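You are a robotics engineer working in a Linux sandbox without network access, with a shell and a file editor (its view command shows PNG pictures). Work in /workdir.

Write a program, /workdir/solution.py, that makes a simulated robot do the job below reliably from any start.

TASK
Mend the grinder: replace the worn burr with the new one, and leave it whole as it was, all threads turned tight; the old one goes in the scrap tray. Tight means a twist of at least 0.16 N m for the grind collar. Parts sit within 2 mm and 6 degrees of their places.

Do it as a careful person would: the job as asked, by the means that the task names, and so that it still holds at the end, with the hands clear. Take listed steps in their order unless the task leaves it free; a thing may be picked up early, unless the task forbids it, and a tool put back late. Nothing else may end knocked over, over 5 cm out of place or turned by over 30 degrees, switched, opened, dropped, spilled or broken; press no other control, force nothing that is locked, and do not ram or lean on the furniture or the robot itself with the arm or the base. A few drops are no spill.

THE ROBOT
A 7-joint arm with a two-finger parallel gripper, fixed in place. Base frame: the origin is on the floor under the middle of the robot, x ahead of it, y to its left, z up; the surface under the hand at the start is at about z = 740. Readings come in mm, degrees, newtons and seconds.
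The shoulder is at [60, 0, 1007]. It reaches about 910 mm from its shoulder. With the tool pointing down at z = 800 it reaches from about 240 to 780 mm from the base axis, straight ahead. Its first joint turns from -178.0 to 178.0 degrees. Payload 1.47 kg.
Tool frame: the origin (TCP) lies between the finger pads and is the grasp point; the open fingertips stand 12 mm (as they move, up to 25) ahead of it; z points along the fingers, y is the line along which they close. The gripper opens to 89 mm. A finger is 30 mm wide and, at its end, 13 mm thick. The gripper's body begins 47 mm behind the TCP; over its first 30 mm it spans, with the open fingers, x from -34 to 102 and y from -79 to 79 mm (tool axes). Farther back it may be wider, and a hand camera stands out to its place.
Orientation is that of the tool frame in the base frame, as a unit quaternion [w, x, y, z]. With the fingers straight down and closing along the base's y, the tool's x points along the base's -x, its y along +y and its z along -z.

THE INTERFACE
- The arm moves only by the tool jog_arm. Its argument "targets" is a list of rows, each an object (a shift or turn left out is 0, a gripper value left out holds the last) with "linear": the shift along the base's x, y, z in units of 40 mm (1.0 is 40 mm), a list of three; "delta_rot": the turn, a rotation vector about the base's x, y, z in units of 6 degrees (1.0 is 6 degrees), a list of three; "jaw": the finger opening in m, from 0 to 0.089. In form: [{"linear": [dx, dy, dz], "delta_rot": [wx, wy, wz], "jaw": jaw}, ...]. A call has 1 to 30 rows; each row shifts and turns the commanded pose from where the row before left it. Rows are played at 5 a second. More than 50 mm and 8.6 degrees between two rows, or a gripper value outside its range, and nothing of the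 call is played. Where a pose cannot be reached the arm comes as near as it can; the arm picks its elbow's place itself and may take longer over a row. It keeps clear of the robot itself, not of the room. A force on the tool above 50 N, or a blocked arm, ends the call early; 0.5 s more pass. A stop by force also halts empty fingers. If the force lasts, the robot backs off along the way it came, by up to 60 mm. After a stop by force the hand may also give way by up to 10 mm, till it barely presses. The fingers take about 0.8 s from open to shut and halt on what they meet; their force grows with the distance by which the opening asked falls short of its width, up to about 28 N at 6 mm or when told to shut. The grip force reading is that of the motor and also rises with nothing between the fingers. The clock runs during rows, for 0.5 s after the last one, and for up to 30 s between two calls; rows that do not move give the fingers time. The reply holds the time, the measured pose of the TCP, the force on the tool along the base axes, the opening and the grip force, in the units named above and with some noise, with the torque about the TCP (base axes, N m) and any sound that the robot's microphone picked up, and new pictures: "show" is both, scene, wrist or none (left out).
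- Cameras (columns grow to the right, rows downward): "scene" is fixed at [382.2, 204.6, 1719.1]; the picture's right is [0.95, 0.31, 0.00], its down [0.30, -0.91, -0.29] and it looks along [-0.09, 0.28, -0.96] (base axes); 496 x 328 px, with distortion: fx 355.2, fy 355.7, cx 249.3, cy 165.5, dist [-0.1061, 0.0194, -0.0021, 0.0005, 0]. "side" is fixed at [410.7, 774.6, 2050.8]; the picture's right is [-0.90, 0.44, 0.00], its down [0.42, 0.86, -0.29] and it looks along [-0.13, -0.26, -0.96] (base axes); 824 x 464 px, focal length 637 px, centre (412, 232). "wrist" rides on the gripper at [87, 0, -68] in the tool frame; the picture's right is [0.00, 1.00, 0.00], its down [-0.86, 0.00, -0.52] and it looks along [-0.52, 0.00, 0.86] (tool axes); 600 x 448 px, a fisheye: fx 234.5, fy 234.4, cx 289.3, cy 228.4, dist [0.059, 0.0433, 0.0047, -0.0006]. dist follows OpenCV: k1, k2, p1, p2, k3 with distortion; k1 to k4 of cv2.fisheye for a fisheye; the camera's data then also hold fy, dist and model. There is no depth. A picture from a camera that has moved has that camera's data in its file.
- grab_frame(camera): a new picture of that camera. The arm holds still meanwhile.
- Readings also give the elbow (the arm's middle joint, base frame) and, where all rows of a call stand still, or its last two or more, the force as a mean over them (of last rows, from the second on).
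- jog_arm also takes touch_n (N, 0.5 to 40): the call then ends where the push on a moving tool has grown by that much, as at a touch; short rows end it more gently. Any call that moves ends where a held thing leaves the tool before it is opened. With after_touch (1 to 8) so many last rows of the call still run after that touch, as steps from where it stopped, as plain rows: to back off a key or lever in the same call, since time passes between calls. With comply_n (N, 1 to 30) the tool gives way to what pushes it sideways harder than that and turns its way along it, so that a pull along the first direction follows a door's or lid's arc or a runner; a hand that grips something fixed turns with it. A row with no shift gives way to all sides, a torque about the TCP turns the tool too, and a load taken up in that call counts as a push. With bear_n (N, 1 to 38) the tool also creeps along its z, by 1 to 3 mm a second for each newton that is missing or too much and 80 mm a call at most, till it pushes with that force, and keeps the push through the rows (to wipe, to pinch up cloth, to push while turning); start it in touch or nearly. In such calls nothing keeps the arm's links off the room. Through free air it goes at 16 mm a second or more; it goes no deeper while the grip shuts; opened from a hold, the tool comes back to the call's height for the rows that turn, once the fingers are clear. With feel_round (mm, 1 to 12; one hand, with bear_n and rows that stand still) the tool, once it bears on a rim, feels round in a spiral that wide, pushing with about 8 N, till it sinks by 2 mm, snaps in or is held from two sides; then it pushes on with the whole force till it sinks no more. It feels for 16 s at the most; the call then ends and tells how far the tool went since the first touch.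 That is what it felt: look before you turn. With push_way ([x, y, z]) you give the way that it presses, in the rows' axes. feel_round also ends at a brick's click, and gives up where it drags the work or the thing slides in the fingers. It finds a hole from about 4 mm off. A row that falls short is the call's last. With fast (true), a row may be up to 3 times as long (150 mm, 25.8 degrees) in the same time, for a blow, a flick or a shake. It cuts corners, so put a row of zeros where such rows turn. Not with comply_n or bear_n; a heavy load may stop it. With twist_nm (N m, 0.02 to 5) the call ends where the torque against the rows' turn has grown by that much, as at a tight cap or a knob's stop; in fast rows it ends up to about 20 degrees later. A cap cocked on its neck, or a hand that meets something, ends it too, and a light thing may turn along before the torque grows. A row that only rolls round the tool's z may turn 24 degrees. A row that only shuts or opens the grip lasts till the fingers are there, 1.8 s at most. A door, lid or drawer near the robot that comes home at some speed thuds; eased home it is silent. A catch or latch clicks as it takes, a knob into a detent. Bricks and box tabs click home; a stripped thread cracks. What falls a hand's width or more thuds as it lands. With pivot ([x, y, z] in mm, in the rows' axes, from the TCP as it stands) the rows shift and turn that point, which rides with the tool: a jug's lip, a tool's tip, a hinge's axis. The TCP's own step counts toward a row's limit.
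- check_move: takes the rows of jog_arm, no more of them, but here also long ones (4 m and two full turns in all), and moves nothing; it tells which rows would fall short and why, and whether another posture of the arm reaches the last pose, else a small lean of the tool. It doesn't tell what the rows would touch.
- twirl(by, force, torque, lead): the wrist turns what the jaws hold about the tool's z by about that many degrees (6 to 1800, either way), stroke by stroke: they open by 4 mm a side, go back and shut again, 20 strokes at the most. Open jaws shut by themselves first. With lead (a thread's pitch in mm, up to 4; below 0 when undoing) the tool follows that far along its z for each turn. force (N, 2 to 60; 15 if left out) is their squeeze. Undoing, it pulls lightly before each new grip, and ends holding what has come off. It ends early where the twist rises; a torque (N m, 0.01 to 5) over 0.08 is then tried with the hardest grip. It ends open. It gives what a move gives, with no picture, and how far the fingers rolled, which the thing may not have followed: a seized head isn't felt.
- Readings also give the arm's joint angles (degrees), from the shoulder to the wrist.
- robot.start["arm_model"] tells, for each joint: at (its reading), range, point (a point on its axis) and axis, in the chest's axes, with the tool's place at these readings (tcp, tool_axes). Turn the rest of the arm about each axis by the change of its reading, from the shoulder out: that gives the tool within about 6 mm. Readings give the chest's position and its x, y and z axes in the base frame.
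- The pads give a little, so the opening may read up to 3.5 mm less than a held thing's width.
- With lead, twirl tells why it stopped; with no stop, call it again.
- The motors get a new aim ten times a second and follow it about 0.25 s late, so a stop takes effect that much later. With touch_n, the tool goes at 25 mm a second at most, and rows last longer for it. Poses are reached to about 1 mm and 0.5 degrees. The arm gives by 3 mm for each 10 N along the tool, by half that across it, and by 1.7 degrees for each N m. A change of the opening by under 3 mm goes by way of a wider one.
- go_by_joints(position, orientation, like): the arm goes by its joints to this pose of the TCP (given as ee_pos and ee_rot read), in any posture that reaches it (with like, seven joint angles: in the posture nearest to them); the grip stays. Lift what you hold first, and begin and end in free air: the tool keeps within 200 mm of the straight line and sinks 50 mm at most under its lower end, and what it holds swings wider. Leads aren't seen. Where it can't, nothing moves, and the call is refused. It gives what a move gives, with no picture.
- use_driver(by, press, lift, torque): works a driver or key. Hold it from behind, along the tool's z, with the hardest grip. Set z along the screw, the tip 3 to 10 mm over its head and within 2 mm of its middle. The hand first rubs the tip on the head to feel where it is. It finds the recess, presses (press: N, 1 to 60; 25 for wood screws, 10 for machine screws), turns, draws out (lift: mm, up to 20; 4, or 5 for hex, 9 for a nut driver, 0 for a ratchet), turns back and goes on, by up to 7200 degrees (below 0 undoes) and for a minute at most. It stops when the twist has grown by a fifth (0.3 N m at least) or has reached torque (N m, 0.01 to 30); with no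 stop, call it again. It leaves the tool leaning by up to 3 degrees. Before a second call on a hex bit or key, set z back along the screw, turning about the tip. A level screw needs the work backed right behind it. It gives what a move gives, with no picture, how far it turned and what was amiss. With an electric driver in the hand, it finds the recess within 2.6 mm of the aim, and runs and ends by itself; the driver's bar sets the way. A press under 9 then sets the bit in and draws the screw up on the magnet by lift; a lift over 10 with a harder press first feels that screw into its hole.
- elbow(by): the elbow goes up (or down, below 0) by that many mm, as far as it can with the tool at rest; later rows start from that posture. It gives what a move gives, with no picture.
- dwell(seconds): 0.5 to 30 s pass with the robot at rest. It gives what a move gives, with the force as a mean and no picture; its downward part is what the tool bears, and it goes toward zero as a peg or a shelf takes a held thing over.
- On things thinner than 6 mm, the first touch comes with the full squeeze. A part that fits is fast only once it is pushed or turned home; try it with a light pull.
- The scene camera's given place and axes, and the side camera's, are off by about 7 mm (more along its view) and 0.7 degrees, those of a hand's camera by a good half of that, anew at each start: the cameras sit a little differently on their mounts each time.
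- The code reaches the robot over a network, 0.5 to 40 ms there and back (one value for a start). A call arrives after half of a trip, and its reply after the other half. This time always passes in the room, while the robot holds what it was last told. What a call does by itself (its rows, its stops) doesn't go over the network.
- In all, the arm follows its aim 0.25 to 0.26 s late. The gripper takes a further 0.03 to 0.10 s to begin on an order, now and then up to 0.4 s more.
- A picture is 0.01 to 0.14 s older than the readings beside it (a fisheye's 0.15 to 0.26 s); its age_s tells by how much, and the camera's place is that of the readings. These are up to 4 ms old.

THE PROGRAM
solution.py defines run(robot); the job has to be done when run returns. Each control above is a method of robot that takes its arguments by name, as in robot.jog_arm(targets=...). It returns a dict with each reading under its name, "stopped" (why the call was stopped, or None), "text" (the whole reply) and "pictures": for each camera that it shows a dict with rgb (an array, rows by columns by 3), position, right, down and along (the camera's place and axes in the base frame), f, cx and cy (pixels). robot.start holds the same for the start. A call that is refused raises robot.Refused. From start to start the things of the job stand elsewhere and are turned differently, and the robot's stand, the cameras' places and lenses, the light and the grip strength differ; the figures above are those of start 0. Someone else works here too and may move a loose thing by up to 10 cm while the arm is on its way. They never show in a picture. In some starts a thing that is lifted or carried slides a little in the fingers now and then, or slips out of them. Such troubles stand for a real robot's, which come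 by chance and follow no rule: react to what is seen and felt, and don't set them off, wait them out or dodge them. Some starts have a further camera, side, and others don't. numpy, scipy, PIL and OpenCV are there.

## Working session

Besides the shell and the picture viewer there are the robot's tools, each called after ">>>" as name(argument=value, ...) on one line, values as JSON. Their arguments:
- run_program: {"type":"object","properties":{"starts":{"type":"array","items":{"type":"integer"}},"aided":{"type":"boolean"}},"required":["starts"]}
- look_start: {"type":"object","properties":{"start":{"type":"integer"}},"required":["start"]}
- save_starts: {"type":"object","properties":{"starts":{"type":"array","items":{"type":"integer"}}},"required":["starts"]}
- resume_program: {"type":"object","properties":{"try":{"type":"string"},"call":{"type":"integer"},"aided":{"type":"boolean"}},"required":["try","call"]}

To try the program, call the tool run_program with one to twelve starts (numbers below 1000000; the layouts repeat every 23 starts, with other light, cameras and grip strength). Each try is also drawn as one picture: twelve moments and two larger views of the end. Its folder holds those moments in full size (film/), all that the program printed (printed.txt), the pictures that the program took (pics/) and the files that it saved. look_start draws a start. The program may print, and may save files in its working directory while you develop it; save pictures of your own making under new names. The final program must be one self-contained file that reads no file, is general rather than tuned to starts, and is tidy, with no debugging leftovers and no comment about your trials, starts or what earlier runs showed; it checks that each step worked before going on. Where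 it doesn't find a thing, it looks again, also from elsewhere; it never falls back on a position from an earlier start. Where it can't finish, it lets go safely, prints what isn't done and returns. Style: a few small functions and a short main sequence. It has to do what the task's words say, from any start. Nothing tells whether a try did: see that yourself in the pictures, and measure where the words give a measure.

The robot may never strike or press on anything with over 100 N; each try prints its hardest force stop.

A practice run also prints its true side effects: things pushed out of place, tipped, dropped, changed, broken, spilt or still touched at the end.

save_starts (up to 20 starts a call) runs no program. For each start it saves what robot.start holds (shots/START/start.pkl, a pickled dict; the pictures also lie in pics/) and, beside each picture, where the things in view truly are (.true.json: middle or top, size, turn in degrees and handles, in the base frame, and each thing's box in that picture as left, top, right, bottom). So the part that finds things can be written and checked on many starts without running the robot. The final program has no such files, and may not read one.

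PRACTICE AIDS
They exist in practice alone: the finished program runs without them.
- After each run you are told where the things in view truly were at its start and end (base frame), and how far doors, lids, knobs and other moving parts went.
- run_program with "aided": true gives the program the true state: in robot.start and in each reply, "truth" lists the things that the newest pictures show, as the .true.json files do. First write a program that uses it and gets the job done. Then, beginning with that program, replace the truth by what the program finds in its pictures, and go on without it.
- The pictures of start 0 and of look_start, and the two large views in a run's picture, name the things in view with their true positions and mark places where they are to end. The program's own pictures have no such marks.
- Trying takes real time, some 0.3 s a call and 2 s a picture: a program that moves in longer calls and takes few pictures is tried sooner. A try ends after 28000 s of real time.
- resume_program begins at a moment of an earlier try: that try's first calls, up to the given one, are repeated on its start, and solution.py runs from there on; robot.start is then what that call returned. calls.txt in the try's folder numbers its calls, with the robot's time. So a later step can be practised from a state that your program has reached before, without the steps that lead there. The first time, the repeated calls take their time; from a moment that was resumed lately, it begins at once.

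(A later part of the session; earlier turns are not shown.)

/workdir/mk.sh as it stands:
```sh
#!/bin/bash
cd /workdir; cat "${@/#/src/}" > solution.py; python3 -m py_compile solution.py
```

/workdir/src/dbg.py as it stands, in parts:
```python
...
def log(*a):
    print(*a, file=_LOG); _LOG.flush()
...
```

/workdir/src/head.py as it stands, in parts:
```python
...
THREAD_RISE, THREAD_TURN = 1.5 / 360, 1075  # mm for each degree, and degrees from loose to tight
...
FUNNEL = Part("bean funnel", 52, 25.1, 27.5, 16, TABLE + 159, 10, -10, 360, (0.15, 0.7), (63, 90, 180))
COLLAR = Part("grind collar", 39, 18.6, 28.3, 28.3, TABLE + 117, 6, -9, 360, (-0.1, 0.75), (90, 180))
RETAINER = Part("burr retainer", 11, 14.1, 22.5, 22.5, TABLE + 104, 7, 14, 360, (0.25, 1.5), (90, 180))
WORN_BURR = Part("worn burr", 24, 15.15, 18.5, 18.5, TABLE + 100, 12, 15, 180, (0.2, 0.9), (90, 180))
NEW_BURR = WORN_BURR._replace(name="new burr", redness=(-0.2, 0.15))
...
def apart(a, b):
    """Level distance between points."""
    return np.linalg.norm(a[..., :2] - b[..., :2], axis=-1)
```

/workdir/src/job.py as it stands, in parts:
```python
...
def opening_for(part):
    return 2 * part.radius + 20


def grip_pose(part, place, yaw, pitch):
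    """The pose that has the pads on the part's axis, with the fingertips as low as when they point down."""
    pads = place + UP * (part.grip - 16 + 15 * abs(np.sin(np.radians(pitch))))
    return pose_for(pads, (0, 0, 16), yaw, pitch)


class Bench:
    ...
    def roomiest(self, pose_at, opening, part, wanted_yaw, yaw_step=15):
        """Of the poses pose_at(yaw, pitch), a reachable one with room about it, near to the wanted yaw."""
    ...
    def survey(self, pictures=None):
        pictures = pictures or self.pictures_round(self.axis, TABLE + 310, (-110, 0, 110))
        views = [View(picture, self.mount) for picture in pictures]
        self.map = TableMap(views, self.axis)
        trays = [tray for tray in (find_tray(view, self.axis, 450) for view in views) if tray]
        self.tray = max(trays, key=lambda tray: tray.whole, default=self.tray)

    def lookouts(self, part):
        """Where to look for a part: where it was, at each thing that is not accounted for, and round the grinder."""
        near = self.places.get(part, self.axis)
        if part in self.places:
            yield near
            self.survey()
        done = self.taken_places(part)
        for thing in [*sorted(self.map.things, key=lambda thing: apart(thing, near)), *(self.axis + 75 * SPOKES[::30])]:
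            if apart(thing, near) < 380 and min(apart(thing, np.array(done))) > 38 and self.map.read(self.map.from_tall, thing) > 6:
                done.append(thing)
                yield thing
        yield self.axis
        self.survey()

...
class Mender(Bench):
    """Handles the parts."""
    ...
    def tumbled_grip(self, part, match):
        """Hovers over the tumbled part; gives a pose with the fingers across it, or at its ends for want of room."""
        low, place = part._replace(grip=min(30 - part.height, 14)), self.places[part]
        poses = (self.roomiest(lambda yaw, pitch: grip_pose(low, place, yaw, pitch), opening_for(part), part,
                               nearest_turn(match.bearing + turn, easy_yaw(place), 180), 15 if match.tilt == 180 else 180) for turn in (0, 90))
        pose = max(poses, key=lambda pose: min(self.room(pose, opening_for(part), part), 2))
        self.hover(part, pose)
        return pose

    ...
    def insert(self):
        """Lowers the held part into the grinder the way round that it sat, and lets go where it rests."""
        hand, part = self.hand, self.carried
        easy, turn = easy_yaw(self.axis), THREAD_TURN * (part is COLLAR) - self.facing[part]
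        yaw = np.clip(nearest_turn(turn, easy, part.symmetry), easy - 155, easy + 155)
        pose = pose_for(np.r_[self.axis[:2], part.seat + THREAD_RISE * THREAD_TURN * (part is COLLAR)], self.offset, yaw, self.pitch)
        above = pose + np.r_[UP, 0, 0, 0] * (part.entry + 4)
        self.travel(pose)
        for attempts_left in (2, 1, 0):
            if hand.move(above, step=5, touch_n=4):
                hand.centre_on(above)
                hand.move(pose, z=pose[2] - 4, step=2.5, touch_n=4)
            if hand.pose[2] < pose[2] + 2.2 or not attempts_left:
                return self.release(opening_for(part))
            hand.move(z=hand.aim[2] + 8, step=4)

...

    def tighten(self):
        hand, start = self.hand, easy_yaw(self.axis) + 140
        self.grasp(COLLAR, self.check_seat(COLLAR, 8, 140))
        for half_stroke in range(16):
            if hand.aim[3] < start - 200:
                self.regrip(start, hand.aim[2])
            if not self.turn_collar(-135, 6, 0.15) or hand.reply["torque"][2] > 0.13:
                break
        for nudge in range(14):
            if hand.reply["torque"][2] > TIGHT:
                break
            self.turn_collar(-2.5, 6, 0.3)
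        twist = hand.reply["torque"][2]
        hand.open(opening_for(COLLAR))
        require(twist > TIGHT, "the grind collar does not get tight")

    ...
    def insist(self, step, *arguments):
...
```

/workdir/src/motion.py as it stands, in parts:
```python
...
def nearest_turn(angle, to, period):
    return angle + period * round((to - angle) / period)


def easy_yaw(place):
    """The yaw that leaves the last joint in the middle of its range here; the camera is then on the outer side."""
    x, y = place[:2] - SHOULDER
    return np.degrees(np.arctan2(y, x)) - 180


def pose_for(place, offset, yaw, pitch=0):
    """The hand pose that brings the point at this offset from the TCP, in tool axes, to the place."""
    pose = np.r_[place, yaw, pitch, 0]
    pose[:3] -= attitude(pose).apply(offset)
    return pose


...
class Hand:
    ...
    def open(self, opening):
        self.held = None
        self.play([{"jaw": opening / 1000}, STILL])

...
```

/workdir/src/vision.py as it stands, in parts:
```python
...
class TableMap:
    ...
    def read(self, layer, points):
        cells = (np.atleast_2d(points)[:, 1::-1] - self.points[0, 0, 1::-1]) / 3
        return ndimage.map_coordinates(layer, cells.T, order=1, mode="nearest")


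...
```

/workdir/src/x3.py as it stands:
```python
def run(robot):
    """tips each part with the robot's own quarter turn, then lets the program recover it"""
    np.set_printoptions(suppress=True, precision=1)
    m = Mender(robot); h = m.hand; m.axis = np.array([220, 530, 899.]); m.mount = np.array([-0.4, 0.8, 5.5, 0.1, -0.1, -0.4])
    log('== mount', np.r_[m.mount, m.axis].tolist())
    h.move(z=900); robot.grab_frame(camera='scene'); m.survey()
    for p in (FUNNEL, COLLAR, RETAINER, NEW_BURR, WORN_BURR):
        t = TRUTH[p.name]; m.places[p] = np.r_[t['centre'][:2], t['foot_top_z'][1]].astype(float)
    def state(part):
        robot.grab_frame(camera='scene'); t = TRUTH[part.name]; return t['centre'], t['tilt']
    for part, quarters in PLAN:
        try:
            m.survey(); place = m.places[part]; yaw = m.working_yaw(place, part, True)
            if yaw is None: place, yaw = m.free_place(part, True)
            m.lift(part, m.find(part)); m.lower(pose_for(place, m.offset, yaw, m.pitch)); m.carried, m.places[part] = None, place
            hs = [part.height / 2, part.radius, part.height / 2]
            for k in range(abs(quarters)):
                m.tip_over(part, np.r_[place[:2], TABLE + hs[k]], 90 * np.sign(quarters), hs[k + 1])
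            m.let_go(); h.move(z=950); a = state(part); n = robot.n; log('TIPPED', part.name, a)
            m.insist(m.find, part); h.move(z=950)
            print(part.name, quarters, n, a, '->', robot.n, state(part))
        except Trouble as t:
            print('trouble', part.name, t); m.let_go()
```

```bash
cd /workdir; grep -E "== mount|== slots|== found (bean|grind|burr r)" runs/027_start80/log.txt | cut -c1-200; grep -n -E "^35[3-8]" runs/027_start80/calls.txt | cut -c1-150; grep -E "^#35[3-8] " runs/027_start80/log.txt | cut -c1-150
```

```text
== mount [1.812, -0.818, -0.902, 0.304, -0.104, -0.132, 120.306, 479.934, 899.0]
== found bean funnel [119.9 479.9 899. ] err (array([-0.1, -0.1,  0. ]), 'yaw', 0.0, 'tilt', 0, 'call', 71) facing 0.0 pose [-97.1   0. ]
== found bean funnel [ -6.5 497.8 792. ] err (array([ 0.5, -0.2,  0. ]), 'yaw', 60.0, 'tilt', 0, 'call', 95) facing 59.9 pose [-37.3   0. ]
== found grind collar [120.5 480.1 857. ] err (array([0.5, 0.1, 0. ]), 'yaw', 0.0, 'tilt', 0, 'call', 111) facing 0.0 pose [-237.2    0. ]
== found grind collar [-23.  606.4 779. ] err (array([0. , 0.4, 0. ]), 'yaw', 41.0, 'tilt', 0, 'call', 160) facing 1120.0 pose [-57.1   0. ]
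== found burr retainer [120.3 480.  844. ] err (array([ 0.3, -0. ,  0. ]), 'yaw', 0.0, 'tilt', 0, 'call', 176) facing 0.0 pose [-97.2   0. ]
== found burr retainer [319.4 408.4 751. ] err (array([0.4, 0.4, 0. ]), 'yaw', -21.0, 'tilt', 0, 'call', 199) facing -15.3 pose [-112.5    0. ]
== slots 0.21894943753498672
353:353 364.6 s jog_arm
354:354 366.3 s jog_arm
355:355 367.4 s jog_arm
356:356 369.0 s jog_arm
357:357 370.3 s jog_arm
358:358 371.1 s jog_arm
#353 jog_arm n=3  t=364.6 p=[225.3, 382.7, 779.2] a=[179.2, -0.1, 0.2] j7=78.7 F=[0.16, -0.19, 0.33] T=[-0.07, -0.02, 0.01] w=38.0 
#354 jog_arm n=6 {'touch_n': 15} t=366.3 p=[225.5, 382.4, 804.6] a=[179.2, -0.1, 0.1] j7=74.3 F=[-0.7, -0.3, -1.0] T=[0.0, 0.0, -0.01] w=38.0 
#355 jog_arm n=3  t=367.4 p=[224.0, 381.3, 886.2] a=[179.2, -0.1, 0.0] j7=63.9 F=[-0.2, -0.4, -0.6] T=[0.0, -0.05, 0.0] w=0.1 
#356 jog_arm n=2  t=369.0 p=[224.1, 381.6, 886.0] a=[179.2, -0.1, 0.0] j7=64.0 F=[-0.31, 0.08, -0.11] T=[0.02, 0.0, -0.01] w=56.3 
#357 jog_arm n=4  t=370.3 p=[225.0, 382.4, 916.6] a=[179.2, -0.1, 0.0] j7=62.1 F=[0.3, 0.2, 0.6] T=[0.01, 0.02, 0.03] w=56.3 
#358 jog_arm n=1 {'touch_n': 15} t=371.1 p=[224.8, 382.7, 922.3] a=[179.2, -0.1, 0.0] j7=61.9 F=[-0.6, -0.1, 0.2] T=[0.02, 0.01, -0.01] w=56.3 
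```

```bash
cd /workdir; cat > src/x4.py <<'EOF'

def run(robot):
    np.set_printoptions(suppress=True, precision=1)
    m = Mender(robot); h = m.hand
    v = np.array([1.812, -0.818, -0.902, 0.304, -0.104, -0.132, 120.306, 479.934, 899.0]); m.mount, m.axis = v[:6], v[6:]
    log('== mount', v.tolist())
    m.places = {FUNNEL: np.array([-6.5, 497.8, 792]), COLLAR: np.array([-23, 606.4, 779]), RETAINER: np.array([319.4, 408.4, 751]), WORN_BURR: np.array([296, 570, 768.]), NEW_BURR: np.array([224, 381, 870.])}
    m.facing.update({FUNNEL: 59.9, COLLAR: 1120, RETAINER: -15.3}); m.slots = 0.2
    m.survey()
    for part in (NEW_BURR, RETAINER, COLLAR, FUNNEL):
        m.insist(m.put_on, part)
    print('done')
EOF
./mk.sh head.py vision.py motion.py job.py x4.py ins.py dbg.py
```

```text
(no output)
```

>>> resume_program(try="027_start80", call=358, aided=true)

```text
start 80: the program ran to its end; ended at 627 s after 204 calls; force stops 0; side effects: none; picture: runs/029_start80/film.png
truly, at the start (base frame, mm): new burr middle [225.0, 383.0, 752.0], turned 51.0 degrees; bean funnel middle [120.0, 480.0, 873.0], turned 0.0 degrees; grind collar middle [120.0, 480.0, 837.0], turned 0.0 degrees; worn burr middle [120.0, 480.0, 828.0], turned 0.0 degrees; scrap tray top [295.0, 570.0, 744.0], turned 156.0 degrees; scrap tray middle [295.0, 570.0, 754.0], turned 156.0 degrees
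truly, at the end (base frame, mm): new burr middle [120.0, 480.0, 828.0], turned 0.0 degrees; burr retainer middle [120.0, 480.0, 838.0], turned -7.0 degrees; bean funnel middle [121.0, 479.0, 873.0], turned 0.0 degrees; grind collar middle [120.0, 480.0, 838.0], turned 0.0 degrees; worn burr middle [297.0, 569.0, 756.0], turned -16.0 degrees; scrap tray top [296.0, 570.0, 744.0], turned 156.0 degrees; scrap tray middle [296.0, 570.0, 754.0], turned 156.0 degrees; grinder leaflet middle [207.0, 808.0, 873.0], turned -3.0 degrees
done
```

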